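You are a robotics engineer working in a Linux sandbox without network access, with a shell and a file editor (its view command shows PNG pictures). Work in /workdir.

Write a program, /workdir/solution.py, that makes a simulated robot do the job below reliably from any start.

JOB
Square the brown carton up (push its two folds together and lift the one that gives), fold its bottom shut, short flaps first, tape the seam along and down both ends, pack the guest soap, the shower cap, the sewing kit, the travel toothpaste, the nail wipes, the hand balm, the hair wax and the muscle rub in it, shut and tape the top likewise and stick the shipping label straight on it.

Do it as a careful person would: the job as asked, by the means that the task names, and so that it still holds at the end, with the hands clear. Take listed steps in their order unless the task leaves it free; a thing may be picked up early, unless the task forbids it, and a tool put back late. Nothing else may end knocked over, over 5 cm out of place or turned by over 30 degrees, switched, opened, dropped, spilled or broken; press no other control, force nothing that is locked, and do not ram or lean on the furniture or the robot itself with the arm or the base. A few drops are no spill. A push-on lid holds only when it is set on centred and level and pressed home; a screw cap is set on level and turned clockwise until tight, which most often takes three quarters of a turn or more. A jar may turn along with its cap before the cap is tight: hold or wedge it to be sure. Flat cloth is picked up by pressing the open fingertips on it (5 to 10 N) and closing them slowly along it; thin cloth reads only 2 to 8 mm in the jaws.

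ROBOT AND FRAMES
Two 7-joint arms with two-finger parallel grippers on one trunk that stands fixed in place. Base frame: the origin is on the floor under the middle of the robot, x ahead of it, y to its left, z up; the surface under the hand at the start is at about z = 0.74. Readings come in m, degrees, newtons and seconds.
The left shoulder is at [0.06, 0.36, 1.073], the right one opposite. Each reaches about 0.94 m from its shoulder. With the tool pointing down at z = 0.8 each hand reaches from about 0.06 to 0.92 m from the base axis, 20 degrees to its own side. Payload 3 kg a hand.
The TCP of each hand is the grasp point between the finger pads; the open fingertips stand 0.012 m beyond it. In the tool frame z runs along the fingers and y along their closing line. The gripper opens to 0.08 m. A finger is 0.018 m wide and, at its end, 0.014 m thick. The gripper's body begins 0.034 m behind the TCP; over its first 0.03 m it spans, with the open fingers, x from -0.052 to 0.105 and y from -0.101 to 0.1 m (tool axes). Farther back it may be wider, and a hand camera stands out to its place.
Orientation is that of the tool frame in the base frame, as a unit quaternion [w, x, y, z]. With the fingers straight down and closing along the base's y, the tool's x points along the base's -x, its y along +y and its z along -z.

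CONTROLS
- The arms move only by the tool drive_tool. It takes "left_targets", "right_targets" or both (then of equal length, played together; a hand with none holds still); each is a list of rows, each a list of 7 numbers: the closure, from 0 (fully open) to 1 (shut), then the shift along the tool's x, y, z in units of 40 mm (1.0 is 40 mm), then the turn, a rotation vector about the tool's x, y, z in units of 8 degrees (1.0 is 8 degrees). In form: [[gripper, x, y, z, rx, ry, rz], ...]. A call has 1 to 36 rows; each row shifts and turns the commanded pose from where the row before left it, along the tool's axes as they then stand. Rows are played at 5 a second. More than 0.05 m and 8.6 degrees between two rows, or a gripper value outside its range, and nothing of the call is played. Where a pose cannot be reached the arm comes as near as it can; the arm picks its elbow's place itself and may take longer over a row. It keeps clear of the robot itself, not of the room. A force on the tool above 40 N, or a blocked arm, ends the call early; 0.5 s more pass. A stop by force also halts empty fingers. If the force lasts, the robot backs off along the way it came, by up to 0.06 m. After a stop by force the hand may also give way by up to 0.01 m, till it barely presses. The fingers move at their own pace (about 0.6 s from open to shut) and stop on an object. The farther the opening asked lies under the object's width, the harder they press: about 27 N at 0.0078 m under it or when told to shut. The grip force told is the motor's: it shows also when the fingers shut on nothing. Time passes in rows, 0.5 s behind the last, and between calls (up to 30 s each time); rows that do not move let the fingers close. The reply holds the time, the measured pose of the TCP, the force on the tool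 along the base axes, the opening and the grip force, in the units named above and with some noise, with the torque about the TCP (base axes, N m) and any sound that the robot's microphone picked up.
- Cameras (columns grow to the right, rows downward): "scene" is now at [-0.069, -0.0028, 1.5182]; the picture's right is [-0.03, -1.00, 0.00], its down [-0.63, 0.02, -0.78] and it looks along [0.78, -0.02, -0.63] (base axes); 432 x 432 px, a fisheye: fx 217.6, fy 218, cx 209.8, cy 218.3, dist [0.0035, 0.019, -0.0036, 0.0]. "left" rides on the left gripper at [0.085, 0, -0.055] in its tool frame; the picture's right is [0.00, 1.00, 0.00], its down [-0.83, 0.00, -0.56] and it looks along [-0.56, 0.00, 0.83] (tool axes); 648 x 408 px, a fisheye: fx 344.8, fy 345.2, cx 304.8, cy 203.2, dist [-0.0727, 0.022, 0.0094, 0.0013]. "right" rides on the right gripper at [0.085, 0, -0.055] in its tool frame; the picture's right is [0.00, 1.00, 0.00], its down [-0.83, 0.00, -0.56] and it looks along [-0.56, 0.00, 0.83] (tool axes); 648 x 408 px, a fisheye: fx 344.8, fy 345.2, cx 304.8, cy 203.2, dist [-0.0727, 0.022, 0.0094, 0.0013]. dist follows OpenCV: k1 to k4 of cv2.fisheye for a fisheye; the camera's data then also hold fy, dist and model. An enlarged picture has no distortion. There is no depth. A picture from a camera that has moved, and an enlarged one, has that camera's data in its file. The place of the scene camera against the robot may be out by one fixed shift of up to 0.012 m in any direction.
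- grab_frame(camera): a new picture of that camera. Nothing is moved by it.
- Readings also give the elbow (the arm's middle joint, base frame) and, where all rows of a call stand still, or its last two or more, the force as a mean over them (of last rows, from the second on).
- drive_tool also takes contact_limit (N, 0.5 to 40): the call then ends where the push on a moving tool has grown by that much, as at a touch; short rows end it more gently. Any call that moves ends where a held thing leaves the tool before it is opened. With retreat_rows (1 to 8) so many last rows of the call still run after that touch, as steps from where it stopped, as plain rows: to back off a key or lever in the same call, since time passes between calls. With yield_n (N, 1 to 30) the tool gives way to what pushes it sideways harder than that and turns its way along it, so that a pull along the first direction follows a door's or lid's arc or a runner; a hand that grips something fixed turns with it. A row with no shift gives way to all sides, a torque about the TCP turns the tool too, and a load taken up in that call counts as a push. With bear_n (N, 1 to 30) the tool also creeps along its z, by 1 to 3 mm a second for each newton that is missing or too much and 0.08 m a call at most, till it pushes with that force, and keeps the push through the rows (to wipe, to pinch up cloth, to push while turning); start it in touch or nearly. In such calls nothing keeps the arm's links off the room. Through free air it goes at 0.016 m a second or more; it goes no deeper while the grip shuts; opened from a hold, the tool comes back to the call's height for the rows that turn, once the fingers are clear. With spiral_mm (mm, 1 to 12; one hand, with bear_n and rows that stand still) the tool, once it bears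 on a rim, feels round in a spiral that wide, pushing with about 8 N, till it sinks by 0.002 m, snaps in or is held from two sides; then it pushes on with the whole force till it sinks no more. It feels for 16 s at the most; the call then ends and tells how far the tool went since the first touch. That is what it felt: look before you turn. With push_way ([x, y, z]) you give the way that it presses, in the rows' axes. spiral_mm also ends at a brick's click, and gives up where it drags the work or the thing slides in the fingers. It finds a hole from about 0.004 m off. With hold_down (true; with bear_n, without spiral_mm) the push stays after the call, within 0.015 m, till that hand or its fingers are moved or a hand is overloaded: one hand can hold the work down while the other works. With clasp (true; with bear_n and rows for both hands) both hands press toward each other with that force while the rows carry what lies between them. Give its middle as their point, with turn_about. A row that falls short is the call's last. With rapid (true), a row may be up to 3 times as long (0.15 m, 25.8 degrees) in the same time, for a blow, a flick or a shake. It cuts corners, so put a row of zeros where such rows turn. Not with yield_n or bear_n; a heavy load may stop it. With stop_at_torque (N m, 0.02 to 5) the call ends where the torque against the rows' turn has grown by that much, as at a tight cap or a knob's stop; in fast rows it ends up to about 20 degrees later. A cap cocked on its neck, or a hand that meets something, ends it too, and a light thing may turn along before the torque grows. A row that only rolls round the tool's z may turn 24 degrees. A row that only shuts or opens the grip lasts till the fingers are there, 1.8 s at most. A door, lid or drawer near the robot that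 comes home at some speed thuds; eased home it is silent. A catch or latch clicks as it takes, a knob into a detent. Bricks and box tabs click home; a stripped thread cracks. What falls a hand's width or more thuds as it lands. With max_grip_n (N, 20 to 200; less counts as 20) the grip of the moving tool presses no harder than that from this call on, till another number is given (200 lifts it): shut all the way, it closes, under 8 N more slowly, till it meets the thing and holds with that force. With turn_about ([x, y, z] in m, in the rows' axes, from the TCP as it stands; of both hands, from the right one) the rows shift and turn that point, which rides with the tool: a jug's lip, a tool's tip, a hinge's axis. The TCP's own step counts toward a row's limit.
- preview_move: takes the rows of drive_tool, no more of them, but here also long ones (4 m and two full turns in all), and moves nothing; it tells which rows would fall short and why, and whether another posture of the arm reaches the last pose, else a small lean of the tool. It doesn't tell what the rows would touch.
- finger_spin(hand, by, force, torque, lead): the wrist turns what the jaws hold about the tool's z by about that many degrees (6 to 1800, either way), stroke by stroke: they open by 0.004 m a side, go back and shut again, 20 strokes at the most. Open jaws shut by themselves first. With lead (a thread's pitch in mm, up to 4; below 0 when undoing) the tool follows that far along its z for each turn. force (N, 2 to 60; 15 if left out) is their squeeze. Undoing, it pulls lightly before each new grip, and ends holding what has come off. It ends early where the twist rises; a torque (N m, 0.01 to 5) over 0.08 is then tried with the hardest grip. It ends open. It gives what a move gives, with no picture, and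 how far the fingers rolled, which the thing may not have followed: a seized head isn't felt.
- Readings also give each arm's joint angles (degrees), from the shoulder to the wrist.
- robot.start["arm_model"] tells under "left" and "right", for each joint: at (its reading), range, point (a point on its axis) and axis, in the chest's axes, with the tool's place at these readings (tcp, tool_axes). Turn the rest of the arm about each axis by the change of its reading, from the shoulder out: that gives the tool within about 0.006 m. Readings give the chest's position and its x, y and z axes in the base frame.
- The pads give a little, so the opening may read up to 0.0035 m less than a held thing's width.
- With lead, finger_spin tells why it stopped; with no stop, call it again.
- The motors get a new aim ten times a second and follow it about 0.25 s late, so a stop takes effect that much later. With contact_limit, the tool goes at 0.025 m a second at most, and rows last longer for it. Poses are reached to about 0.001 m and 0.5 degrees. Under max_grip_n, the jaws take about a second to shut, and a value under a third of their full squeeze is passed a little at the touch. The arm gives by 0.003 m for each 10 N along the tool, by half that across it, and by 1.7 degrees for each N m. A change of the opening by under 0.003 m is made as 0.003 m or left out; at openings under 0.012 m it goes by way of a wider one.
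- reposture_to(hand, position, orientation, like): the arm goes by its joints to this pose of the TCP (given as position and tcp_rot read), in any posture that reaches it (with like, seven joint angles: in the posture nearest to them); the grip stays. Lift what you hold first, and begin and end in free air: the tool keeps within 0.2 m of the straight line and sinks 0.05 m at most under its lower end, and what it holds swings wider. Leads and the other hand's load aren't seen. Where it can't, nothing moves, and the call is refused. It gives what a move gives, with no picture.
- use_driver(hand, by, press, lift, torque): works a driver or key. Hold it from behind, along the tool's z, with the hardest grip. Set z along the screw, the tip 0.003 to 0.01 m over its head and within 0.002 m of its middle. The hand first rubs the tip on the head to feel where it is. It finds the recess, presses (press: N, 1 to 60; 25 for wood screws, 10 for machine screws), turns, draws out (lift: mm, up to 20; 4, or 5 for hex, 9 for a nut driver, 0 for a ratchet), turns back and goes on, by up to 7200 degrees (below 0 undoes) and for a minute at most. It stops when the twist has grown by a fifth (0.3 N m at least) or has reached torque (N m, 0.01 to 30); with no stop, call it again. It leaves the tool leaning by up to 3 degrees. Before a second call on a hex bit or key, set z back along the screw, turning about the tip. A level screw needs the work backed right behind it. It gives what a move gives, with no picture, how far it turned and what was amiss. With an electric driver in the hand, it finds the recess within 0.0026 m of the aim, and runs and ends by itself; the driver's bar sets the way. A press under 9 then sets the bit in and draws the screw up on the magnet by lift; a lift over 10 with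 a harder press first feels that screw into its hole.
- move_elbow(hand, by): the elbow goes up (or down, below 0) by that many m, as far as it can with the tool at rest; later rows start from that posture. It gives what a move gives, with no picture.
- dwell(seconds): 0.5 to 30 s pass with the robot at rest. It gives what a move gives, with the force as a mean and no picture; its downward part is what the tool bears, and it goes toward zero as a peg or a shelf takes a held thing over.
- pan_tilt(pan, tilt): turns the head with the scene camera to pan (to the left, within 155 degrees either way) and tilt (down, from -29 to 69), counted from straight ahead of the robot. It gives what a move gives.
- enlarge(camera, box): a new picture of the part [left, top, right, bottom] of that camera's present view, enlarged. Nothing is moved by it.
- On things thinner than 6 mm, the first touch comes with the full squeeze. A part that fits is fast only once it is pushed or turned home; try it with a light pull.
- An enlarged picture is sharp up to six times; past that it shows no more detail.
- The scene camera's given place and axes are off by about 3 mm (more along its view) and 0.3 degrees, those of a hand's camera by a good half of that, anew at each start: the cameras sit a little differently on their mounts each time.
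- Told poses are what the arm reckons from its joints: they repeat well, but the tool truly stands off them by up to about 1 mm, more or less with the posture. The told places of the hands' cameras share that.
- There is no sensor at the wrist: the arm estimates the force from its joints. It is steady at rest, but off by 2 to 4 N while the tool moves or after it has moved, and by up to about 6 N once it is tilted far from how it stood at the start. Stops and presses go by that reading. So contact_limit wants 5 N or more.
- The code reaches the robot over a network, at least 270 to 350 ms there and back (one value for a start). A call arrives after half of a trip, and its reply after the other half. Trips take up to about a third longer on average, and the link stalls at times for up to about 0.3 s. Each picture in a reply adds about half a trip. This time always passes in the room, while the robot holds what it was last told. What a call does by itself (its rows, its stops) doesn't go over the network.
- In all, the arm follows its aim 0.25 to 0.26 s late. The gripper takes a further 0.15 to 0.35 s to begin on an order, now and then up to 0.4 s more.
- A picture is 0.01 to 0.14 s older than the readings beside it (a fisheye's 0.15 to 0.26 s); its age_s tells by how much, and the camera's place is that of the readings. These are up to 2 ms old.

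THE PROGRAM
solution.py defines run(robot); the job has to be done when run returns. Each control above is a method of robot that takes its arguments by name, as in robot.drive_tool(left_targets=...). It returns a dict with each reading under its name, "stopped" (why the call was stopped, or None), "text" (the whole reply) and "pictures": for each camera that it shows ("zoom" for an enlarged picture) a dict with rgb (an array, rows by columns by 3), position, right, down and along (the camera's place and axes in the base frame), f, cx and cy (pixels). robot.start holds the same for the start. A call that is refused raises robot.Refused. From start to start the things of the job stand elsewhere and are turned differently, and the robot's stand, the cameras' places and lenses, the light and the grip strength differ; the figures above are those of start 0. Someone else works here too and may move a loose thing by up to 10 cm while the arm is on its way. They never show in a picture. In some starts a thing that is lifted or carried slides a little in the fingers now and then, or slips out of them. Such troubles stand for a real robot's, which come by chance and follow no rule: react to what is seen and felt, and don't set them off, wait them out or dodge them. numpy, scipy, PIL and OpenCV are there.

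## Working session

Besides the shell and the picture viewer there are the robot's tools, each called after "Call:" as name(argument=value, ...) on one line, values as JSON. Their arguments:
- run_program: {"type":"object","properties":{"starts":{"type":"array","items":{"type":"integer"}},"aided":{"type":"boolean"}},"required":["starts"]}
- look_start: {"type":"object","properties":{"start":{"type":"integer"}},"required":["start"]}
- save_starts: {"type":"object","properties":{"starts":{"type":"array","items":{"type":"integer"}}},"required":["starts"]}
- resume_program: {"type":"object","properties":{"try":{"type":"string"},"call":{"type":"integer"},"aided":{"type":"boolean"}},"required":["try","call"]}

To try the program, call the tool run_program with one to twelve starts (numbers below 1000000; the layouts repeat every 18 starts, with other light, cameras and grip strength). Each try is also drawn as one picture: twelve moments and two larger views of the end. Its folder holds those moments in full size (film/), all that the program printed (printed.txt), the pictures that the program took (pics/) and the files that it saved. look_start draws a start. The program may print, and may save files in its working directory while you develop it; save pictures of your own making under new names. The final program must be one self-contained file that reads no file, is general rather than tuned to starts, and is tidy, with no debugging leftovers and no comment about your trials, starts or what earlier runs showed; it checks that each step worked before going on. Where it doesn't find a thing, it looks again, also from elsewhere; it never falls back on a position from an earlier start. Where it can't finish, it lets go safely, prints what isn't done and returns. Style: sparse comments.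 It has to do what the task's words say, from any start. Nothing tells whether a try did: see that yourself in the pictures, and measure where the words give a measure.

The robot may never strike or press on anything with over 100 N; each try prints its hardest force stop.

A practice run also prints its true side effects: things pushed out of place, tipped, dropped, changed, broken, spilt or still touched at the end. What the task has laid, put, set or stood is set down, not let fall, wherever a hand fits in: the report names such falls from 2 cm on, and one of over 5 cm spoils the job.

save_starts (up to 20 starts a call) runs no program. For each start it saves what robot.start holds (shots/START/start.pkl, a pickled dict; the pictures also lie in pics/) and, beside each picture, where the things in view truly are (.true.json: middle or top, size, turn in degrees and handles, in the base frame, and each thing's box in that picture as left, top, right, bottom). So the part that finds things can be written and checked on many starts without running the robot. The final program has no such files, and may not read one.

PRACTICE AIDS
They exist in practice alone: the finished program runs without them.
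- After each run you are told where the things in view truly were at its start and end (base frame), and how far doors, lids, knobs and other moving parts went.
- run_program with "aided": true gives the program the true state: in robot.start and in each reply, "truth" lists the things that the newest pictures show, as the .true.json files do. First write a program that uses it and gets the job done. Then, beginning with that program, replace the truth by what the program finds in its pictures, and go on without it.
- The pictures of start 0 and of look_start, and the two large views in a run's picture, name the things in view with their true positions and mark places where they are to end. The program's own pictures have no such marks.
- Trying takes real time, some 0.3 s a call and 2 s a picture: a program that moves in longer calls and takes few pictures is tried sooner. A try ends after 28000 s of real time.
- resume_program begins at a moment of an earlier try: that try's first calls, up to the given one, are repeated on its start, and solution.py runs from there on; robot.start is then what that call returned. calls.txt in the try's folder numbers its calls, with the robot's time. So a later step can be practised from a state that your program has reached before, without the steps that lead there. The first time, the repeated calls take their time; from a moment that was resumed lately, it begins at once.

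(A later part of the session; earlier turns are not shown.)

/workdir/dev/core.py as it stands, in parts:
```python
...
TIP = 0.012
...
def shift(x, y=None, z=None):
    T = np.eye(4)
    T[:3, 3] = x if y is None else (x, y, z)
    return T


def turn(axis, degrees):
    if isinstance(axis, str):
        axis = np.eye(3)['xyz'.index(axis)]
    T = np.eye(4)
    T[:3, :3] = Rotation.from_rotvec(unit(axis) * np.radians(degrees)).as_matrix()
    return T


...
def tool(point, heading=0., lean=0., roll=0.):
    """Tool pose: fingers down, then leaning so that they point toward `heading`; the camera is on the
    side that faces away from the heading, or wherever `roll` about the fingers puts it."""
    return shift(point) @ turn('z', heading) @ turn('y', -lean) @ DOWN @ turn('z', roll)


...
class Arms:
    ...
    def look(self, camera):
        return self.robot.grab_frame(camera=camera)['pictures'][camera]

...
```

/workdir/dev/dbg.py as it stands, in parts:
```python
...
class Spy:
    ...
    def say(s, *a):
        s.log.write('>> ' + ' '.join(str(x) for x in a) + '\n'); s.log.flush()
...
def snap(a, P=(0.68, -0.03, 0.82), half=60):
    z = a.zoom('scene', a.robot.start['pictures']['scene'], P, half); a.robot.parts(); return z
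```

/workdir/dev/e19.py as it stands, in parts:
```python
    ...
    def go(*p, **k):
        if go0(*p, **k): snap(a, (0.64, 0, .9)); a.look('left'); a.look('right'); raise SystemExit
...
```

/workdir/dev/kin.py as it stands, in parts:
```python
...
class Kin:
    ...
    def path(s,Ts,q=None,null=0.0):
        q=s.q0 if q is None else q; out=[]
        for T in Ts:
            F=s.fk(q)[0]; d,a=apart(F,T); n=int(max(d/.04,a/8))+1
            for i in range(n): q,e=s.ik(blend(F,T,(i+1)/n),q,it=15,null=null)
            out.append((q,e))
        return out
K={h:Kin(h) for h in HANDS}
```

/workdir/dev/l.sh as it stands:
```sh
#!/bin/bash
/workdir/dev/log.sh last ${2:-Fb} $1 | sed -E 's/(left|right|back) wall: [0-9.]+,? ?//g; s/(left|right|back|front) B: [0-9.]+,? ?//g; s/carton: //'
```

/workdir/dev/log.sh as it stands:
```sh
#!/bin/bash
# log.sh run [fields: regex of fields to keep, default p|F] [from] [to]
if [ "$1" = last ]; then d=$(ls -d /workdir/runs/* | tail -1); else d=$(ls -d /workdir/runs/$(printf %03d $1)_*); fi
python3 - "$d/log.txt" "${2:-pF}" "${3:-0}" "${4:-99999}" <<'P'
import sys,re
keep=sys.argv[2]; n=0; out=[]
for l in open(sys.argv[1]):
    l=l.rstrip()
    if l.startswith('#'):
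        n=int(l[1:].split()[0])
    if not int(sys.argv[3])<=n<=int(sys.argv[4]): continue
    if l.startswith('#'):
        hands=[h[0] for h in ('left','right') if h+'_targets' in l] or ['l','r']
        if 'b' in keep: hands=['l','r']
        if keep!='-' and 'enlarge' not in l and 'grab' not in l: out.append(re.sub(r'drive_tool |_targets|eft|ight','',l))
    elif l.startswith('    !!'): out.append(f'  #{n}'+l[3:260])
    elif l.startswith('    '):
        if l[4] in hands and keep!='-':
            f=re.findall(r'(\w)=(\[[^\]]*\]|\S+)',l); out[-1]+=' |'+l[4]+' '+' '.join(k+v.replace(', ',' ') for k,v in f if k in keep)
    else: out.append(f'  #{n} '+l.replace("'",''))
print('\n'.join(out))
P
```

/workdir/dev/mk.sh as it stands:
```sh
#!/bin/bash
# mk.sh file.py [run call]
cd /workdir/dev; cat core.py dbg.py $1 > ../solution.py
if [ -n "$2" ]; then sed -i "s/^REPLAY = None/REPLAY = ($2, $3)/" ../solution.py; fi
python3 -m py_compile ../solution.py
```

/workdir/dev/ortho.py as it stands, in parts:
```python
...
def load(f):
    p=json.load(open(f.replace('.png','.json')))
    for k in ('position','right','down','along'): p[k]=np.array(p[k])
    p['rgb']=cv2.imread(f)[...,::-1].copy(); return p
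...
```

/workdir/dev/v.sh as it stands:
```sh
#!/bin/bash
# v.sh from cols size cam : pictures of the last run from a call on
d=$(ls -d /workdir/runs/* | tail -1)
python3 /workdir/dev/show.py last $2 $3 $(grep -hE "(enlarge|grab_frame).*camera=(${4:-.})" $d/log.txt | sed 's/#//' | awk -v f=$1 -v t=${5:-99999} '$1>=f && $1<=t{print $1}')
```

View /tmp/a.png

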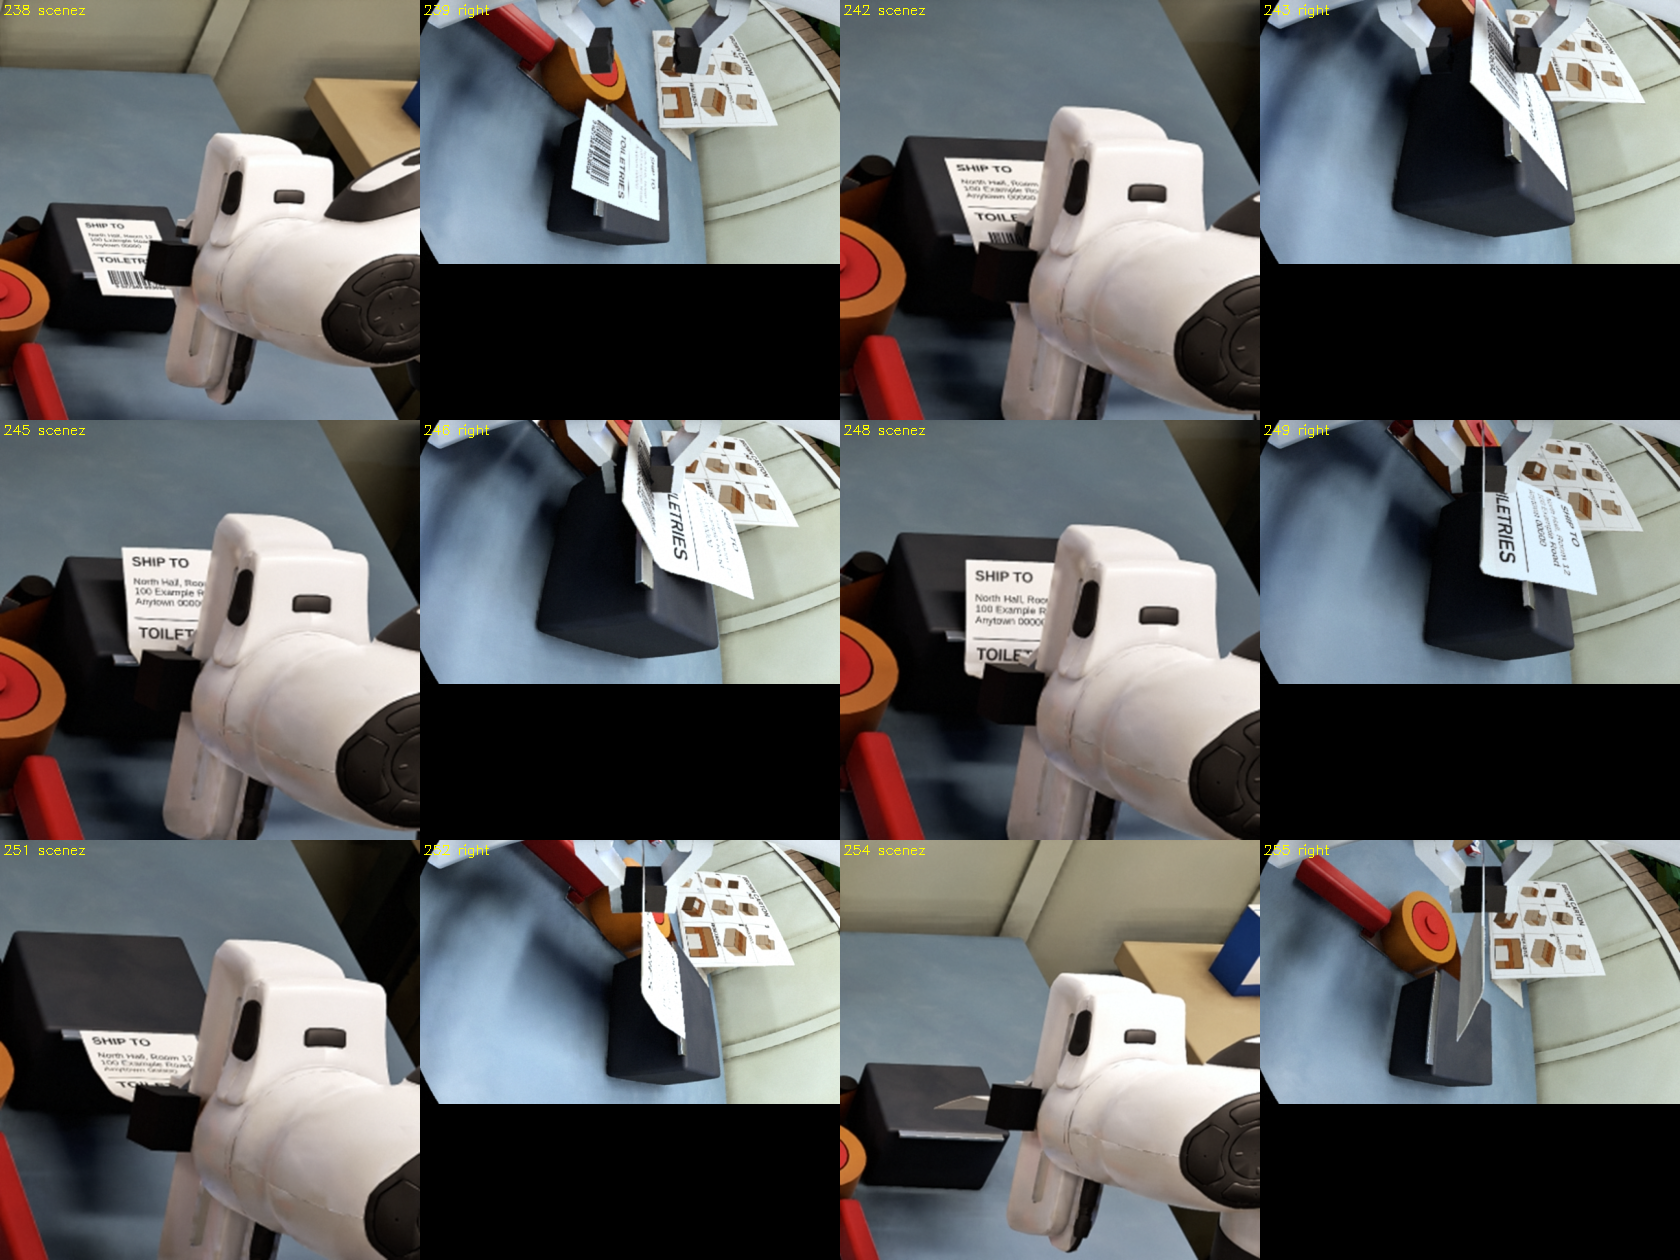

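```bash
cd /workdir/dev; cat > /tmp/k.py <<'E'
import sys; sys.path.insert(0,'/workdir/dev')
from kin import *
import json, glob
np.set_printoptions(precision=0, suppress=True, linewidth=200)
labs=[]
for n in range(18):
    for f in glob.glob(f'/workdir/shots/{n}/pics/*.true.json'):
        t=json.load(open(f)); t=t['things'] if isinstance(t,dict) else t
        l=[x for x in t if x['name']=='shipping label']
        if l: labs.append((n,l[0]['centre'],l[0]['yaw'])); break
print(len(labs))
for roll in (-90,90):
  print('roll',roll)
  for n,c,y in labs[::2]:
    L=shift(c)@turn('z',y+90)
    P=L@tool([-.0285,0,0],0,56,roll)@shift(0,0,-.0165)
    W=shift(.64,-.03-.036,.8456)
    Ts=[tool([.6,-.4,1.0]),tool([.6,-.45,.98],0,0,roll),shift(0,0,.1)@P,P,shift(-.03,0,.14)@P,W@tool([-.011,0,.1],0,55,roll),W@tool([-.038,0,.02],0,32,roll)]
    o=K['right'].path(Ts,null=.05)
    print(n,np.round(c,2).tolist(),y,o[3][0],round(o[3][1][0],3),'|',o[5][0],round(o[5][1][0],3),o[6][0],round(o[6][1][0],3))
E
python3 /tmp/k.py
```

```text
18
roll -90
0 [0.8, -0.56, 0.82] -90.0 [ -60.   68.   54.  110.   13.  -31. -157.] 0.0 | [  59.   32.  -17.  121.   66.  -32. -116.] 0.0 [  35.   38.    8.  100.  120.  -29. -180.] 0.0
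2 [0.77, -0.52, 0.82] -89.0 [ -61.   66.   53.  118.   10.  -33. -153.] 0.011 | [  60.   32.  -18.  121.   66.  -31. -115.] 0.0 [  35.   38.    8.  100.  120.  -29. -180.] 0.0
4 [0.9, -0.52, 0.82] -80.0 [ -44.   72.   49.   83.   23.  -11. -168.] 0.0 | [  55.   32.  -13.  121.   67.  -33. -118.] 0.0 [  35.   38.    8.  100.  120.  -29. -179.] 0.0
6 [0.8, -0.5, 0.82] -90.0 [ -52.   63.   47.  113.    9.  -33. -144.] 0.007 | [  59.   32.  -17.  121.   66.  -32. -116.] 0.0 [  35.   38.    8.  100.  120.  -29. -180.] 0.0
8 [0.8, -0.46, 0.82] -90.0 [ -40.   57.   37.  115.    6.  -33. -129.] 0.021 | [  59.   32.  -17.  121.   66.  -31. -115.] 0.0 [  35.   38.    8.  100.  120.  -29. -180.] 0.0
10 [0.8, -0.6, 0.82] -90.0 [ -66.   71.   58.  106.   19.  -26. -169.] 0.0 | [  59.   32.  -17.  121.   66.  -32. -116.] 0.0 [  35.   38.    8.  100.  120.  -29. -180.] 0.0
12 [0.9, -0.57, 0.82] -95.0 [ -35.   68.   32.   81.   11.  -19. -134.] 0.0 | [  57.   32.  -15.  121.   66.  -32. -117.] 0.0 [  35.   38.    8.  100.  120.  -29. -179.] 0.0
14 [0.68, -0.53, 0.82] -75.0 [  40.   56.  -62.  129.  138.   69. -209.] 0.0 | [ 100.   61.  -66.  116.  116.    4. -137.] 0.0 [  93.   50.  -56.  122.   76.   14. -107.] 0.0
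16 [0.7, -0.54, 0.82] -98.0 [ -57.   54.   42.  132.    4.  -33. -130.] 0.062 | [  63.   33.  -21.  122.   65.  -30. -113.] 0.0 [  35.   38.    8.  100.  120.  -29. -179.] 0.0
roll 90
0 [0.8, -0.56, 0.82] -90.0 [-65.  75.  63. 108.  25. -33.   3.] 0.0 | [ 57.  32. -15. 121.  66. -32.  63.] 0.0 [ 36.  38.   7. 100. 122. -29.  -0.] 0.0
2 [0.77, -0.52, 0.82] -89.0 [-63.  70.  58. 117.  16. -33.  17.] 0.014 | [ 58.  32. -16. 121.  66. -32.  64.] 0.0 [ 36.  38.   7. 100. 122. -29.  -1.] 0.0
4 [0.9, -0.52, 0.82] -80.0 [-42.  72.  51.  77.  54.  -9. -18.] 0.0 | [ 55.  32. -12. 121.  67. -33.  62.] 0.002 [ 36.  38.   7. 100. 121. -29.  -0.] 0.0
6 [0.8, -0.5, 0.82] -90.0 [-56.  68.  54. 112.  15. -33.  24.] 0.011 | [ 57.  32. -15. 121.  66. -32.  63.] 0.0 [ 36.  38.   7. 100. 122. -29.  -0.] 0.0
8 [0.8, -0.46, 0.82] -90.0 [-44.  60.  43. 114.  10. -33.  42.] 0.023 | [ 57.  32. -15. 121.  66. -32.  63.] 0.0 [ 36.  38.   7. 100. 122. -29.  -0.] 0.0
10 [0.8, -0.6, 0.82] -90.0 [-35.  48.  19.  92. 132.  13. -67.] 0.0 | [ 90.  50. -58. 106. 151.  -7.  -4.] 0.0 [ 45.  39.  -7.  97. 139. -25. -14.] 0.0
12 [0.9, -0.57, 0.82] -95.0 [-37.  70.  39.  79.  25. -19.  28.] 0.0 | [ 56.  32. -14. 121.  66. -33.  63.] 0.0 [ 36.  38.   7. 100. 121. -29.  -0.] 0.0
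14 [0.68, -0.53, 0.82] -75.0 [-21.  29.  -0. 123. 124.  37. -63.] 0.0 | [ 90.  50. -59. 106. 154.  -7.  -8.] 0.0 [ 46.  39.  -8.  97. 141. -25. -16.] 0.0
16 [0.7, -0.54, 0.82] -98.0 [-59.  56.  45. 132.   6. -33.  45.] 0.063 | [ 60.  33. -18. 121.  66. -31.  65.] 0.0 [ 36.  38.   7. 100. 122. -29.  -1.] 0.0
```

```bash
cd /workdir/dev; cp e19.py e23base.py; cat >> e23base.py <<'E'
    Lb = shift(.795, -.455, .815)
    pinch = lambda back, b=34: Lb @ tool([-.0285, 0, 0], 0, 90 - b, 90) @ shift(0, 0, -.0175 - back)
    def repo(hand, T, like):
        x, y, z, w = Rotation.from_matrix(T[:3, :3]).as_quat()
        a.now = r.reposture_to(hand=hand, position=T[:3, 3].tolist(), orientation=[w, x, y, z], like=like); a.aim[hand] = T
    def lab(half=25): snap(a, a.aim['right'][:3, 3] + [.03, 0, -.02], half); a.look('right'); r.say(r.fresh.get('shipping label'))
    a.go(tool([.55, .35, 1.0]), open_right=.05)
    repo('right', shift(0, 0, .1) @ pinch(.05), [-30, 45, 15, 100, 135, 20, -65]); lab(30)
    a.go(right=pinch(.04), speed=.1); a.go(right=pinch(0), speed=.04); lab()
    a.go(open_right=0, rest=4); lab()
    a.go(right=[shift(-.01, 0, .02) @ pinch(0), shift(-.03, 0, .12) @ pinch(0)], speed=.05); lab()
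    Wl = shift(.654, .013, .8456) @ turn('z', 1) @ shift(0, -.036, 0)
    lay = lambda b, x, h: Wl @ tool([x, 0, h], 0, 90 - b, 90)
    repo('right', lay(35, -.011, .14), [40, 35, -5, 115, -114, 32, -117])
    a.go(left=tool([.66, .14, .885], -90, 55))
    def lab2(): a.look('left'); a.look('right'); r.say(r.fresh.get('shipping label'))
    lab2()
E
cp e23base.py e23.py; cat >> e23.py <<'E'
    for b, x, h in ((35, -.011, .085), (35, -.014, .072), (42, -.026, .056), (50, -.035, .038), (58, -.038, .022)):
        a.go(right=lay(b, x, h), speed=.04, spin=15); lab2()
    a.go(open_right=.012, rest=3); lab2()
    a.go(right=lay(58, -.05, .03), speed=.03); lab2()
    a.go(right=lay(58, -.08, .06), speed=.03); lab2(); lab()
E
./mk.sh e23.py 39 236
```

```text
(no output)
```

Call:
resume_program(try="039_start35", call=236, aided=true)

```text
start 35: the program crashed; ended at 479 s after 15 calls; force stops 0; side effects: parcel label is still touched; picture: runs/044_start35/film.png
truly, at the start (base frame, m): brown carton middle [0.705, 0.035, 0.742], turned -90.0 degrees; guest soap middle [0.786, 0.293, 0.753], turned 46.0 degrees; brown carton inside top [0.66, 0.035, 0.818], turned -90.0 degrees; shower cap middle [0.806, 0.185, 0.752], turned -95.0 degrees; sewing kit middle [0.642, 0.292, 0.751], turned -176.0 degrees; travel toothpaste middle [0.894, 0.299, 0.753], turned -99.0 degrees; nail wipes middle [0.886, 0.202, 0.755], turned 52.0 degrees; hand balm middle [0.763, 0.405, 0.758], turned -5.0 degrees; hair wax middle [0.552, 0.387, 0.758], turned 160.0 degrees; muscle rub middle [0.693, 0.42, 0.758], turned 9.0 degrees; shipping label middle [0.795, -0.455, 0.815], turned -90.0 degrees; brown carton back wall middle [0.705, -0.115, 0.751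], turned to 178.0 degrees (shut 90.0, open 0.0); brown carton back bottom flap middle [0.616, -0.115, 0.751], turned to 0.0 degrees (shut 90.0, open 0.0); brown carton back top flap middle [0.794, -0.115, 0.751], turned to 0.0 degrees (shut 90.0, open 0.0); red tape gun middle [0.719, -0.321, 0.769], turned 2.0 degrees; brown carton front bottom flap middle [0.616, 0.035, 0.742], turned to 0.0 degrees (shut 90.0, open 0.0)
truly, at the end (base frame, m): brown carton middle [0.652, 0.09, 0.792], turned 1.0 degrees; guest soap middle [0.786, 0.293, 0.753], turned 46.0 degrees; shower cap middle [0.806, 0.185, 0.752], turned -95.0 degrees; sewing kit middle [0.642, 0.292, 0.751], turned -176.0 degrees; travel toothpaste middle [0.894, 0.299, 0.753], turned -99.0 degrees; nail wipes middle [0.886, 0.202, 0.755], turned 52.0 degrees; hand balm middle [0.763, 0.405, 0.758], turned -5.0 degrees; hair wax middle [0.552, 0.387, 0.758], turned 160.0 degrees; muscle rub middle [0.693, 0.42, 0.758], turned 9.0 degrees; shipping label middle [0.753, -0.455, 0.913], turned -90.0 degrees; label feeder middle [0.821, -0.455, 0.777], turned -90.0 degrees; red tape gun middle [0.723, -0.335, 0.769], turned 3.0 degrees; brown carton front top flap middle [0.653, 0.052, 0.843], turned to 90.3 degrees (shut 90.0, open 0.0); brown carton left wall middle [0.545, 0.011, 0.792], turned to 87.6 degrees (shut 90.0, open 0.0); brown carton front bottom flap middle [0.653, 0.052, 0.742], turned to 90.1 degrees (shut 90.0, open 0.0); brown carton back top flap middle [0.661, -0.025, 0.843], turned to 90.2 degrees (shut 90.0, open 0.0)
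truly, parts that move: brown carton back wall turns from 90 (shut) to 0 (open) degrees: 178 at the start, 92.4 to 178 on the way, 92.4 at the end; brown carton back bottom flap turns from 90 (shut) to 0 (open) degrees: 0 at the start, 0 to 90.1 on the way, 90.1 at the end; brown carton back top flap turns from 90 (shut) to 0 (open) degrees: 0 at the start, 0 to 90.2 on the way, 90.2 at the end; brown carton front bottom flap turns from 90 (shut) to 0 (open) degrees: 0 at the start, 0 to 90.1 on the way, 90.1 at the end; brown carton front top flap turns from 90 (shut) to 0 (open) degrees: 90.3 at the start, 90.3 to 90.3 on the way, 90.3 at the end; brown carton right wall turns from 90 (shut) to 0 (open) degrees: 87.6 at the start, 87.6 to 87.6 on the way, 87.6 at the end; brown carton left wall turns from 90 (shut) to 0 (open) degrees: 87.6 at the start, 87.6 to 87.6 on the way, 87.6 at the end
Traceback (most recent call last):
  File "solution.py", line 228, in run
    try: job(robot)
         ~~~^^^^^^^
  File "solution.py", line 475, in job
    repo('right', lay(35, -.011, .14), [40, 35, -5, 115, -114, 32, -117])
    ~~~~^^^^^^^^^^^^^^^^^^^^^^^^^^^^^^^^^^^^^^^^^^^^^^^^^^^^^^^^^^^^^^^^^
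  File "solution.py", line 466, in repo
    a.now = r.reposture_to(hand=hand, position=T[:3, 3].tolist(), orientation=[w, x, y, z], like=like); a.aim[hand] = T
            ~~~~~~~~~~~~~~^^^^^^^^^^^^^^^^^^^^^^^^^^^^^^^^^^^^^^^^^^^^^^^^^^^^^^^^^^^^^^^^^^^^^^^^^^^^
  File "solution.py", line 198, in call
    o = f(**kw); s._keep(name, kw, o)
Refused: it found no way there; nothing moved
```

```bash
cd /workdir/dev; ./l.sh 237 pFwq | sed 's/name: shipping label, //; s/size: [^y]*//'; ./v.sh 237 5 340
```

```text
#237 t=457.8 l=13 r=13 |l p[0.5509 0.3479 0.9994] F[-0.2 0.9 1.3] w0.0578 q[-104.2 15.1 106.9 134.5 -18.2 51.5 15.3] |r p[0.6829 -0.3557 0.9183] F[-0.9 0.5 -0.8] w0.0499 q[-25.1 25.9 27.3 110.1 -15.6 47.7 7.8]
#238 t=462.9 reposture_to hand=r position=[0.7105399638525347, -0.455, 0.9527455209842753] orientation=[np.float64(0.3319665256201494), np.float64(0.624338230342886), np.float64(0.6243382303428862), np.float64(0.33196652562014933)] like=[-30, 45, 15, 100, 135, 20, -65] |l p[0.5508 0.3479 0.9996] F[-0.4 3.1 0.5] w0.0578 q[-104.2 15.1 106.9 134.5 -18.3 51.5 15.3] |r p[0.7103 -0.4555 0.953] F[0.6 0.3 0.7] w0.0499 q[-3.3 21.1 -3.0 112.5 149.6 11.0 -62.7]
  #239 >> {front T: 90.3, back T: 90.2} {([0.652, 0.09, 0.792], 1.0, 90)}
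  #240 >> {centre: [0.795, -0.455, 0.815], yaw: -90.0, tilt: 0, foot_top_z: [0.814, 0.816]}
#241 t=466.1 r=6 |r p[0.7195 -0.4555 0.8477] F[-0.5 -0.3 1.9] w0.0499 q[-1.3 33.7 -6.5 109.9 158.6 21.0 -70.8]
#242 t=468.2 r=6 |r p[0.7521 -0.4553 0.8249] F[-2.1 -0.9 1.5] w0.0499 q[-1.0 40.7 -6.4 101.3 158.0 19.4 -69.1]
  #243 >> {front T: 90.3, back T: 90.2, } {([0.652, 0.09, 0.792], 1.0, 90)}
  #244 >> {centre: [0.795, -0.455, 0.815], yaw: -90.0, tilt: 0, foot_top_z: [0.814, 0.816]}
#245 t=472.1 r=5 |r p[0.754 -0.4553 0.8291] F[1.4 0.1 7.8] w0.0004 q[-1.1 40.4 -6.5 101.5 158.2 19.9 -69.1]
  #246 >> {front T: 90.3, back T: 90.2, } {([0.652, 0.09, 0.792], 1.0, 90)}
  #247 >> {centre: [0.798, -0.455, 0.826], yaw: -90.0, tilt: 0, foot_top_z: [0.815, 0.836]}
#248 t=476.9 r=14 |r p[0.7218 -0.4559 0.9444] F[-1.4 1.8 0.1] w0.0004 q[-4.0 23.5 -2.2 110.0 149.8 10.8 -63.0]
  #249 >> {front T: 90.3, back T: 90.2, } {([0.652, 0.09, 0.792], 1.0, 90)}
  #250 >> {centre: [0.753, -0.455, 0.913], yaw: -90.0, tilt: 47, foot_top_z: [0.874, 0.952]}
8
```

View /tmp/a.png

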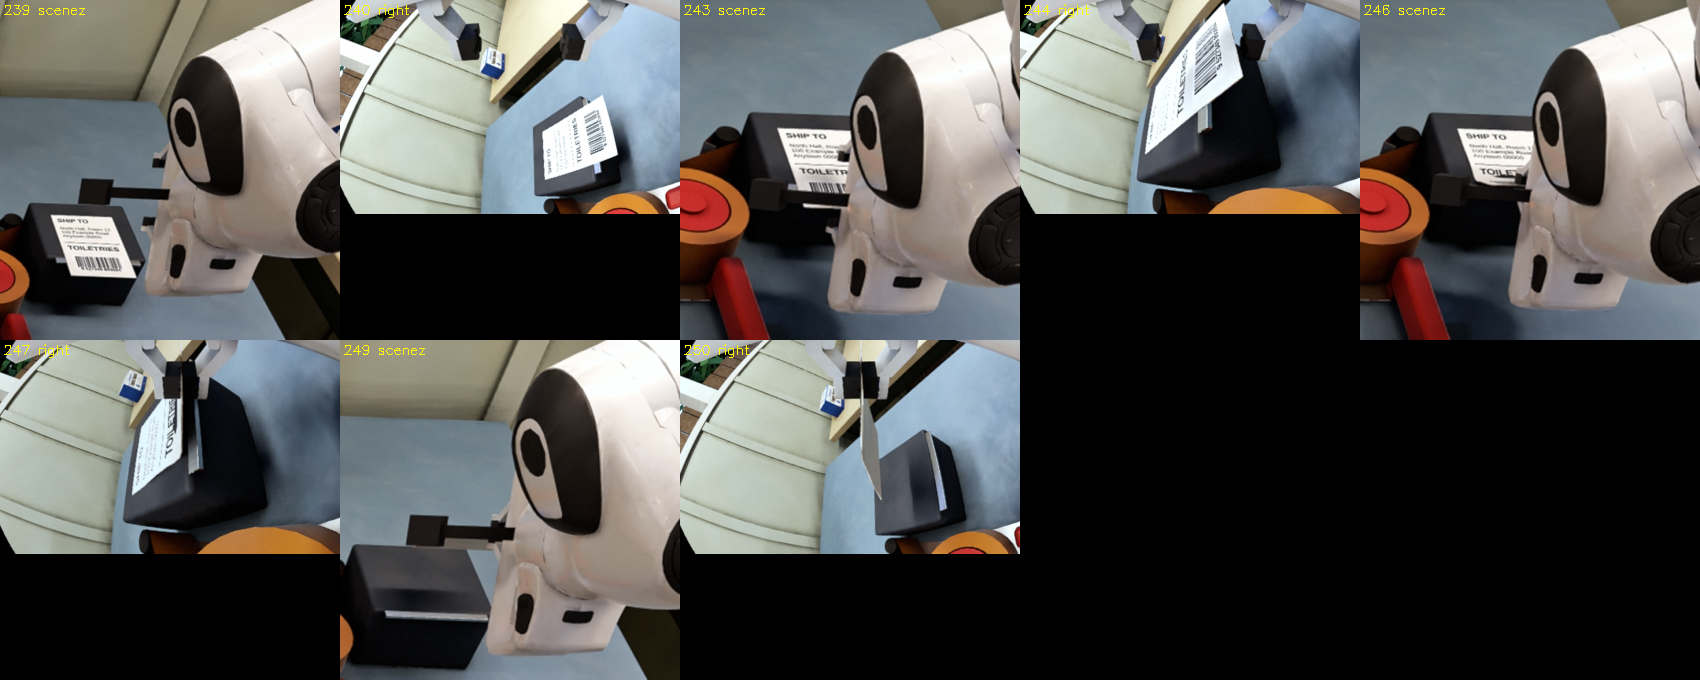

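```bash
cd /workdir/dev; python3 - <<'E'
for f in ('e23base.py','e23.py'):
    s=open(f).read()
    s=s.replace("    repo('right', lay(35, -.011, .14)","    repo('right', tool([.6, -.25, 1.02], 170), [10, 10, 10, 115, 0, 55, -150])\n    repo('right', lay(35, -.011, .14)")
    open(f,'w').write(s)
E
./mk.sh e23.py 44 250
```

```text
(no output)
```

Call:
resume_program(try="044_start35", call=250, aided=true)

```text
start 35: the program ran to its end; ended at 519 s after 31 calls; force stops 0; side effects: parcel label is still touched; picture: runs/045_start35/film.png
truly, at the start (base frame, m): brown carton middle [0.705, 0.035, 0.742], turned -90.0 degrees; guest soap middle [0.786, 0.293, 0.753], turned 46.0 degrees; brown carton inside top [0.66, 0.035, 0.818], turned -90.0 degrees; shower cap middle [0.806, 0.185, 0.752], turned -95.0 degrees; sewing kit middle [0.642, 0.292, 0.751], turned -176.0 degrees; travel toothpaste middle [0.894, 0.299, 0.753], turned -99.0 degrees; nail wipes middle [0.886, 0.202, 0.755], turned 52.0 degrees; hand balm middle [0.763, 0.405, 0.758], turned -5.0 degrees; hair wax middle [0.552, 0.387, 0.758], turned 160.0 degrees; muscle rub middle [0.693, 0.42, 0.758], turned 9.0 degrees; shipping label middle [0.795, -0.455, 0.815], turned -90.0 degrees; brown carton back wall middle [0.705, -0.115, 0.751], turned to 178.0 degrees (shut 90.0, open 0.0); brown carton back bottom flap middle [0.616, -0.115, 0.751], turned to 0.0 degrees (shut 90.0, open 0.0); brown carton back top flap middle [0.794, -0.115, 0.751], turned to 0.0 degrees (shut 90.0, open 0.0); red tape gun middle [0.719, -0.321, 0.769], turned 2.0 degrees; brown carton front bottom flap middle [0.616, 0.035, 0.742], turned to 0.0 degrees (shut 90.0, open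 0.0)
truly, at the end (base frame, m): brown carton middle [0.612, 0.079, 0.792], turned -15.0 degrees; shower cap middle [0.806, 0.185, 0.752], turned -95.0 degrees; sewing kit middle [0.642, 0.292, 0.751], turned -176.0 degrees; travel toothpaste middle [0.894, 0.299, 0.753], turned -99.0 degrees; nail wipes middle [0.886, 0.202, 0.755], turned 52.0 degrees; hair wax middle [0.552, 0.387, 0.758], turned 160.0 degrees; muscle rub middle [0.693, 0.42, 0.758], turned 9.0 degrees; shipping label middle [0.6, -0.033, 0.879], turned -106.0 degrees; brown carton back top flap middle [0.588, -0.034, 0.843], turned to 90.1 degrees (shut 90.0, open 0.0); brown carton front top flap middle [0.602, 0.042, 0.843], turned to 90.2 degrees (shut 90.0, open 0.0); brown carton left top flap middle [0.525, 0.025, 0.839], turned to 89.9 degrees (shut 90.0, open 0.0); brown carton right top flap middle [0.666, -0.016, 0.839], turned to 89.9 degrees (shut 90.0, open 0.0); brown carton back wall middle [0.578, -0.071, 0.793], turned to 92.5 degrees (shut 90.0, open 0.0); brown carton left wall middle [0.487, 0.033, 0.792], turned to 87.5 degrees (shut 90.0, open 0.0); brown carton right wall middle [0.703, -0.025, 0.792], turned to 87.5 degrees (shut 90.0, open 0.0); brown carton front bottom flap middle [0.602, 0.042, 0.742], turned to 90.0 degrees (shut 90.0, open 0.0)
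truly, parts that move: brown carton back wall turns from 90 (shut) to 0 (open) degrees: 178 at the start, 92.4 to 178 on the way, 92.5 at the end; brown carton back bottom flap turns from 90 (shut) to 0 (open) degrees: 0 at the start, 0 to 90.1 on the way, 90.1 at the end; brown carton back top flap turns from 90 (shut) to 0 (open) degrees: 0 at the start, 0 to 90.2 on the way, 90.1 at the end; brown carton front bottom flap turns from 90 (shut) to 0 (open) degrees: 0 at the start, 0 to 90.1 on the way, 90 at the end; brown carton front top flap turns from 90 (shut) to 0 (open) degrees: 90.3 at the start, 90.2 to 90.3 on the way, 90.2 at the end; brown carton right wall turns from 90 (shut) to 0 (open) degrees: 87.6 at the start, 87.5 to 87.6 on the way, 87.5 at the end; brown carton left wall turns from 90 (shut) to 0 (open) degrees: 87.6 at the start, 87.5 to 87.6 on the way, 87.5 at the end; brown carton right top flap turns from 90 (shut) to 0 (open) degrees: 90 at the start, 89.9 to 90 on the way, 89.9 at the end
```

```bash
cd /workdir/dev; ./l.sh 251 pFwq | sed 's/name: shipping label, //; s/size: [^y]*//; s/position=.*like//'; ./v.sh 251 5 340
```

```text
#251 t=486.3 reposture_to hand=r =[10, 10, 10, 115, 0, 55, -150] |l p[0.5507 0.348 0.9993] F[-0.6 1.5 -0.2] w0.0578 q[-104.1 15.2 106.8 134.5 -18.3 51.5 15.4] |r p[0.6002 -0.25 1.0198] F[1.6 0.2 0.5] w0.0004 q[3.0 3.8 8.6 121.7 -0.7 54.7 -157.9]
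#252 t=489.7 reposture_to hand=r =[40, 35, -5, 115, -114, 32, -117] |l p[0.5507 0.348 0.9993] F[-1.1 4.2 0.9] w0.0578 q[-104.1 15.2 106.8 134.5 -18.3 51.5 15.4] |r p[0.6434 -0.0236 0.9854] F[0.2 -1.3 1.7] w0.0004 q[43.4 18.8 -14.4 115.4 -100.1 20.5 -148.2]
#253 t=493.2 l=13 |l p[0.6626 0.1375 0.8855] F[-0.7 1.1 -3.8] w0.0578 q[-55.5 80.2 73.2 112.7 -30.9 34.5 -72.6]
  #255 >> {centre: [0.674, -0.023, 0.953], yaw: -89.0, tilt: 47, foot_top_z: [0.913, 0.993]}
#256 t=496.8 r=7 |r p[0.6438 -0.0233 0.931] F[-1.0 0.9 2.6] w0.0004 q[45.7 25.1 -16.5 113.4 -108.6 20.5 -136.6]
  #258 >> {centre: [0.674, -0.022, 0.898], yaw: -90.0, tilt: 47, foot_top_z: [0.858, 0.938]}
#259 t=499.3 r=2 |r p[0.6412 -0.0239 0.9175] F[-0.3 -0.1 2.0] w0.0004 q[45.6 26.4 -16.1 113.3 -110.8 21.0 -133.8]
  #261 >> {centre: [0.672, -0.022, 0.885], yaw: -90.0, tilt: 47, foot_top_z: [0.845, 0.925]}
#262 t=501.9 r=3 |r p[0.6287 -0.0237 0.9014] F[-1.2 -1.3 -0.5] w0.0004 q[44.4 26.9 -15.9 114.3 -99.6 16.1 -144.4]
  #264 >> {centre: [0.666, -0.022, 0.877], yaw: -90.0, tilt: 35, foot_top_z: [0.845, 0.91]}
#265 t=504.6 r=3 |r p[0.62 -0.0237 0.8834] F[-0.2 1.0 0.0] w0.0004 q[41.2 27.9 -13.5 115.6 -83.6 12.6 -160.3]
  #267 >> {centre: [0.661, -0.022, 0.869], yaw: -89.0, tilt: 24, foot_top_z: [0.845, 0.893]}
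#268 t=507.4 r=3 |r p[0.6162 -0.0246 0.8676] F[-1.1 0.8 -0.2] w0.0004 q[33.5 28.7 -5.3 116.9 -63.8 13.1 -181.3]
  #270 >> {centre: [0.658, -0.023, 0.861], yaw: -89.0, tilt: 1, foot_top_z: [0.845, 0.878]}
#271 t=510.5 r=4 |r p[0.6163 -0.0246 0.8678] F[-0.6 0.4 -0.4] w0.0124 q[33.6 28.6 -5.4 116.8 -63.9 13.3 -181.3]
  #273 >> {centre: [0.655, -0.023, 0.86], yaw: -90.0, tilt: 1, foot_top_z: [0.845, 0.875]}
#274 t=513.2 r=3 |r p[0.6052 -0.024 0.8759] F[1.2 -0.4 -1.1] w0.0124 q[34.1 26.5 -5.2 118.9 -64.3 13.8 -180.5]
  #276 >> {centre: [0.644, -0.024, 0.863], yaw: -91.0, tilt: 24, foot_top_z: [0.845, 0.881]}
#277 t=516.8 r=8 |r p[0.5741 -0.0252 0.9057] F[3.2 0.6 0.4] w0.0124 q[34.5 19.3 -3.7 125.1 -63.3 15.9 -180.9]
  #279 >> {centre: [0.6, -0.033, 0.879], yaw: -106.0, tilt: 69, foot_top_z: [0.845, 0.912]}
  #280 >> {back T: 90.1, front T: 90.2, left T: 89.9, right T: 89.9, } {([0.612, 0.079, 0.792], -15.0, 90)}
  #281 >> {centre: [0.6, -0.033, 0.879], yaw: -106.0, tilt: 69, foot_top_z: [0.845, 0.912]}
20
```

View /tmp/a.png

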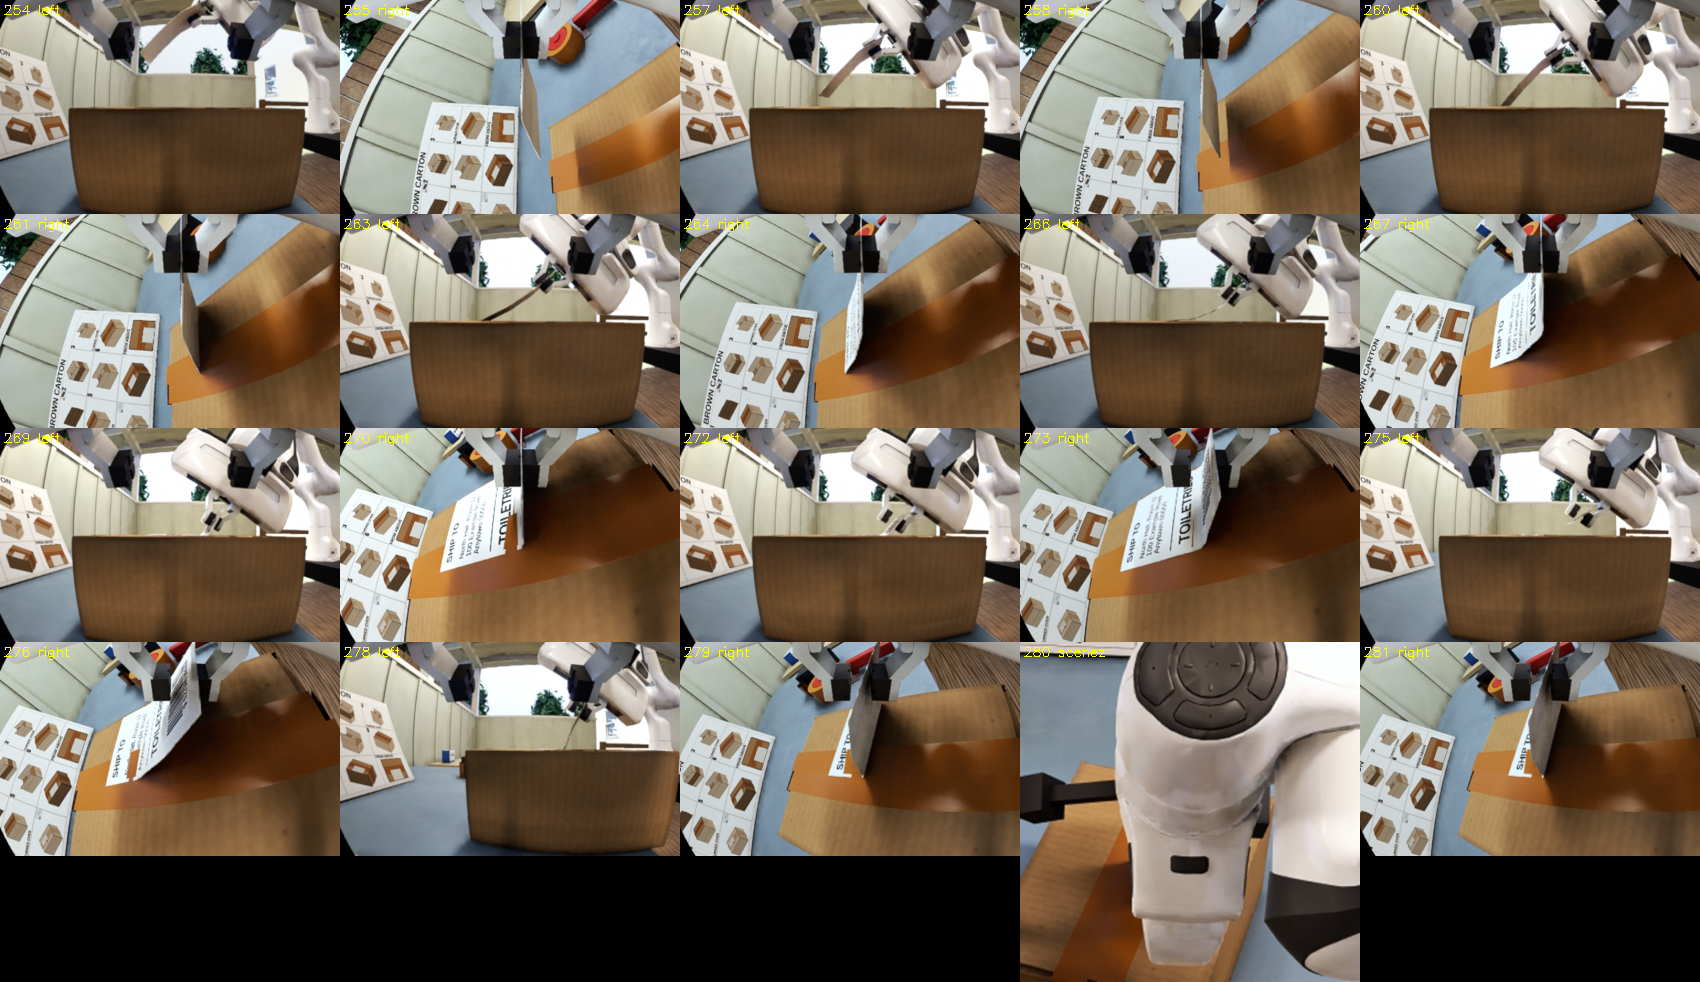

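```bash
cd /workdir/dev; cp e23base.py e24.py; cat >> e24.py <<'E'
    for b, x, h in ((35, -.011, .085), (35, -.014, .072), (42, -.026, .056), (50, -.035, .038), (58, -.038, .022)):
        a.go(right=lay(b, x, h), speed=.04, spin=15); lab2()
    pin = lambda z: Wl @ tool([.0725, .028, z], -90, 45) @ shift(0.009, 0, -TIP)
    a.go(shift(0, .1, 0) @ pin(.05), open_left=.052); a.go(pin(.012), speed=.1); a.go(pin(-.002), speed=.03, rest=2); lab()
    a.go(open_right=.012, rest=3)
    for x, h in ((-.044, .021), (-.05, .021), (-.056, .021), (-.064, .022), (-.08, .025)):
        a.go(right=lay(58, x, h), speed=.02, rest=2); a.look('right'); r.say(r.fresh.get('shipping label'))
    a.go(right=lay(58, -.1, .08)); a.go(pin(.05)); lab()
E
./mk.sh e24.py 45 270
```

```text
(no output)
```

Call:
resume_program(try="045_start35", call=270, aided=true)

```text
start 35: the program ran to its end; ended at 535 s after 20 calls; force stops 0; side effects: none; picture: runs/046_start35/film.png
truly, at the start (base frame, m): brown carton middle [0.705, 0.035, 0.742], turned -90.0 degrees; guest soap middle [0.786, 0.293, 0.753], turned 46.0 degrees; brown carton inside top [0.66, 0.035, 0.818], turned -90.0 degrees; shower cap middle [0.806, 0.185, 0.752], turned -95.0 degrees; sewing kit middle [0.642, 0.292, 0.751], turned -176.0 degrees; travel toothpaste middle [0.894, 0.299, 0.753], turned -99.0 degrees; nail wipes middle [0.886, 0.202, 0.755], turned 52.0 degrees; hand balm middle [0.763, 0.405, 0.758], turned -5.0 degrees; hair wax middle [0.552, 0.387, 0.758], turned 160.0 degrees; muscle rub middle [0.693, 0.42, 0.758], turned 9.0 degrees; shipping label middle [0.795, -0.455, 0.815], turned -90.0 degrees; brown carton back wall middle [0.705, -0.115, 0.751], turned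 to 178.0 degrees (shut 90.0, open 0.0); brown carton back bottom flap middle [0.616, -0.115, 0.751], turned to 0.0 degrees (shut 90.0, open 0.0); brown carton back top flap middle [0.794, -0.115, 0.751], turned to 0.0 degrees (shut 90.0, open 0.0); red tape gun middle [0.719, -0.321, 0.769], turned 2.0 degrees; brown carton front bottom flap middle [0.616, 0.035, 0.742], turned to 0.0 degrees (shut 90.0, open 0.0)
truly, at the end (base frame, m): brown carton middle [0.647, 0.088, 0.792], turned 1.0 degrees; guest soap middle [0.786, 0.293, 0.753], turned 46.0 degrees; shower cap middle [0.806, 0.185, 0.752], turned -95.0 degrees; sewing kit middle [0.642, 0.292, 0.751], turned -176.0 degrees; travel toothpaste middle [0.894, 0.299, 0.753], turned -99.0 degrees; nail wipes middle [0.886, 0.202, 0.755], turned 52.0 degrees; hand balm middle [0.763, 0.405, 0.758], turned -5.0 degrees; hair wax middle [0.552, 0.387, 0.758], turned 160.0 degrees; muscle rub middle [0.693, 0.42, 0.758], turned 9.0 degrees; shipping label middle [0.653, -0.024, 0.845], turned -90.0 degrees; brown carton left top flap middle [0.578, 0.011, 0.839], turned to 90.0 degrees (shut 90.0, open 0.0); brown carton back top flap middle [0.656, -0.027, 0.843], turned to 90.0 degrees (shut 90.0, open 0.0); brown carton front top flap middle [0.648, 0.05, 0.843], turned to 90.3 degrees (shut 90.0, open 0.0); brown carton right wall middle [0.764, 0.014, 0.792], turned to 87.5 degrees (shut 90.0, open 0.0); brown carton left wall middle [0.54, 0.009, 0.792], turned to 87.5 degrees (shut 90.0, open 0.0); brown carton back wall middle [0.657, -0.065, 0.792], turned to 92.5 degrees (shut 90.0, open 0.0)
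truly, parts that move: brown carton back wall turns from 90 (shut) to 0 (open) degrees: 178 at the start, 92.4 to 178 on the way, 92.5 at the end; brown carton back bottom flap turns from 90 (shut) to 0 (open) degrees: 0 at the start, 0 to 0 on the way, 0 at the end; brown carton back top flap turns from 90 (shut) to 0 (open) degrees: 0 at the start, 0 to 90.2 on the way, 90 at the end; brown carton front bottom flap turns from 90 (shut) to 0 (open) degrees: 0 at the start, 0 to 0 on the way, 0 at the end; brown carton front top flap turns from 90 (shut) to 0 (open) degrees: 90.3 at the start, 90.3 to 90.4 on the way, 90.3 at the end; brown carton left top flap turns from 90 (shut) to 0 (open) degrees: 90 at the start, 90 to 90 on the way, 90 at the end; brown carton left wall turns from 90 (shut) to 0 (open) degrees: 87.6 at the start, 87.5 to 87.6 on the way, 87.5 at the end; brown carton right wall turns from 90 (shut) to 0 (open) degrees: 87.5 at the start, 87.5 to 87.5 on the way, 87.5 at the end
```

```bash
cd /workdir/dev; ./l.sh 271 pFw | sed 's/name: shipping label, //; s/size: [^y]*//; s/position=.*like//'; ./v.sh 271 3 540
```

```text
#271 t=510.9 l=2 |l p[0.7296 0.1185 0.8976] F[0.7 2.7 -1.8] w0.0517
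#272 t=513.0 l=6 |l p[0.7298 0.0194 0.8602] F[-0.5 3.1 -2.1] w0.0517
#273 t=515.0 l=5 |l p[0.7321 0.0202 0.8589] F[1.0 2.5 22.8] w0.0519
  #274 >> {back T: 90.1, left T: 90.0, front T: 90.3, } {([0.649, 0.088, 0.792], 1.0, 90)}
  #275 >> {centre: [0.658, -0.023, 0.861], yaw: -89.0, tilt: 1, foot_top_z: [0.845, 0.878]}
#276 t=518.5 r=4 |r p[0.616 -0.0244 0.8677] F[-1.0 0.9 1.4] w0.0124
#277 t=520.2 r=4 |r p[0.6103 -0.0243 0.8672] F[-0.8 0.5 1.2] w0.0124
  #278 >> {centre: [0.656, -0.024, 0.857], yaw: -90.0, tilt: 12, foot_top_z: [0.845, 0.87]}
#279 t=522.5 r=4 |r p[0.6043 -0.0247 0.867] F[-0.5 -0.2 1.7] w0.0124
  #280 >> {centre: [0.655, -0.024, 0.854], yaw: -90.0, tilt: 8, foot_top_z: [0.845, 0.863]}
#281 t=524.7 r=4 |r p[0.5989 -0.0241 0.8667] F[0.7 -0.5 0.9] w0.0124
  #282 >> {centre: [0.655, -0.024, 0.85], yaw: -90.0, tilt: 4, foot_top_z: [0.845, 0.856]}
#283 t=527.2 r=5 |r p[0.5905 -0.0244 0.8687] F[0.9 1.2 -0.4] w0.0124
  #284 >> {centre: [0.654, -0.024, 0.845], yaw: -90.0, tilt: 0, foot_top_z: [0.845, 0.845]}
#285 t=530.1 r=7 |r p[0.5745 -0.0252 0.8715] F[0.0 0.8 -2.6] w0.0124
  #286 >> {centre: [0.654, -0.024, 0.845], yaw: -90.0, tilt: 0, foot_top_z: [0.845, 0.845]}
#287 t=532.8 r=2 |r p[0.5553 -0.0246 0.9263] F[-1.3 -0.6 1.6] w0.0124
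#288 t=534.1 l=2 |l p[0.7296 0.0191 0.8975] F[-0.8 2.0 -0.7] w0.0517
  #289 >> {left T: 90.0, back T: 90.0, front T: 90.3, } {([0.647, 0.088, 0.792], 1.0, 90)}
  #290 >> {centre: [0.653, -0.024, 0.845], yaw: -90.0, tilt: 0, foot_top_z: [0.845, 0.845]}
9
```

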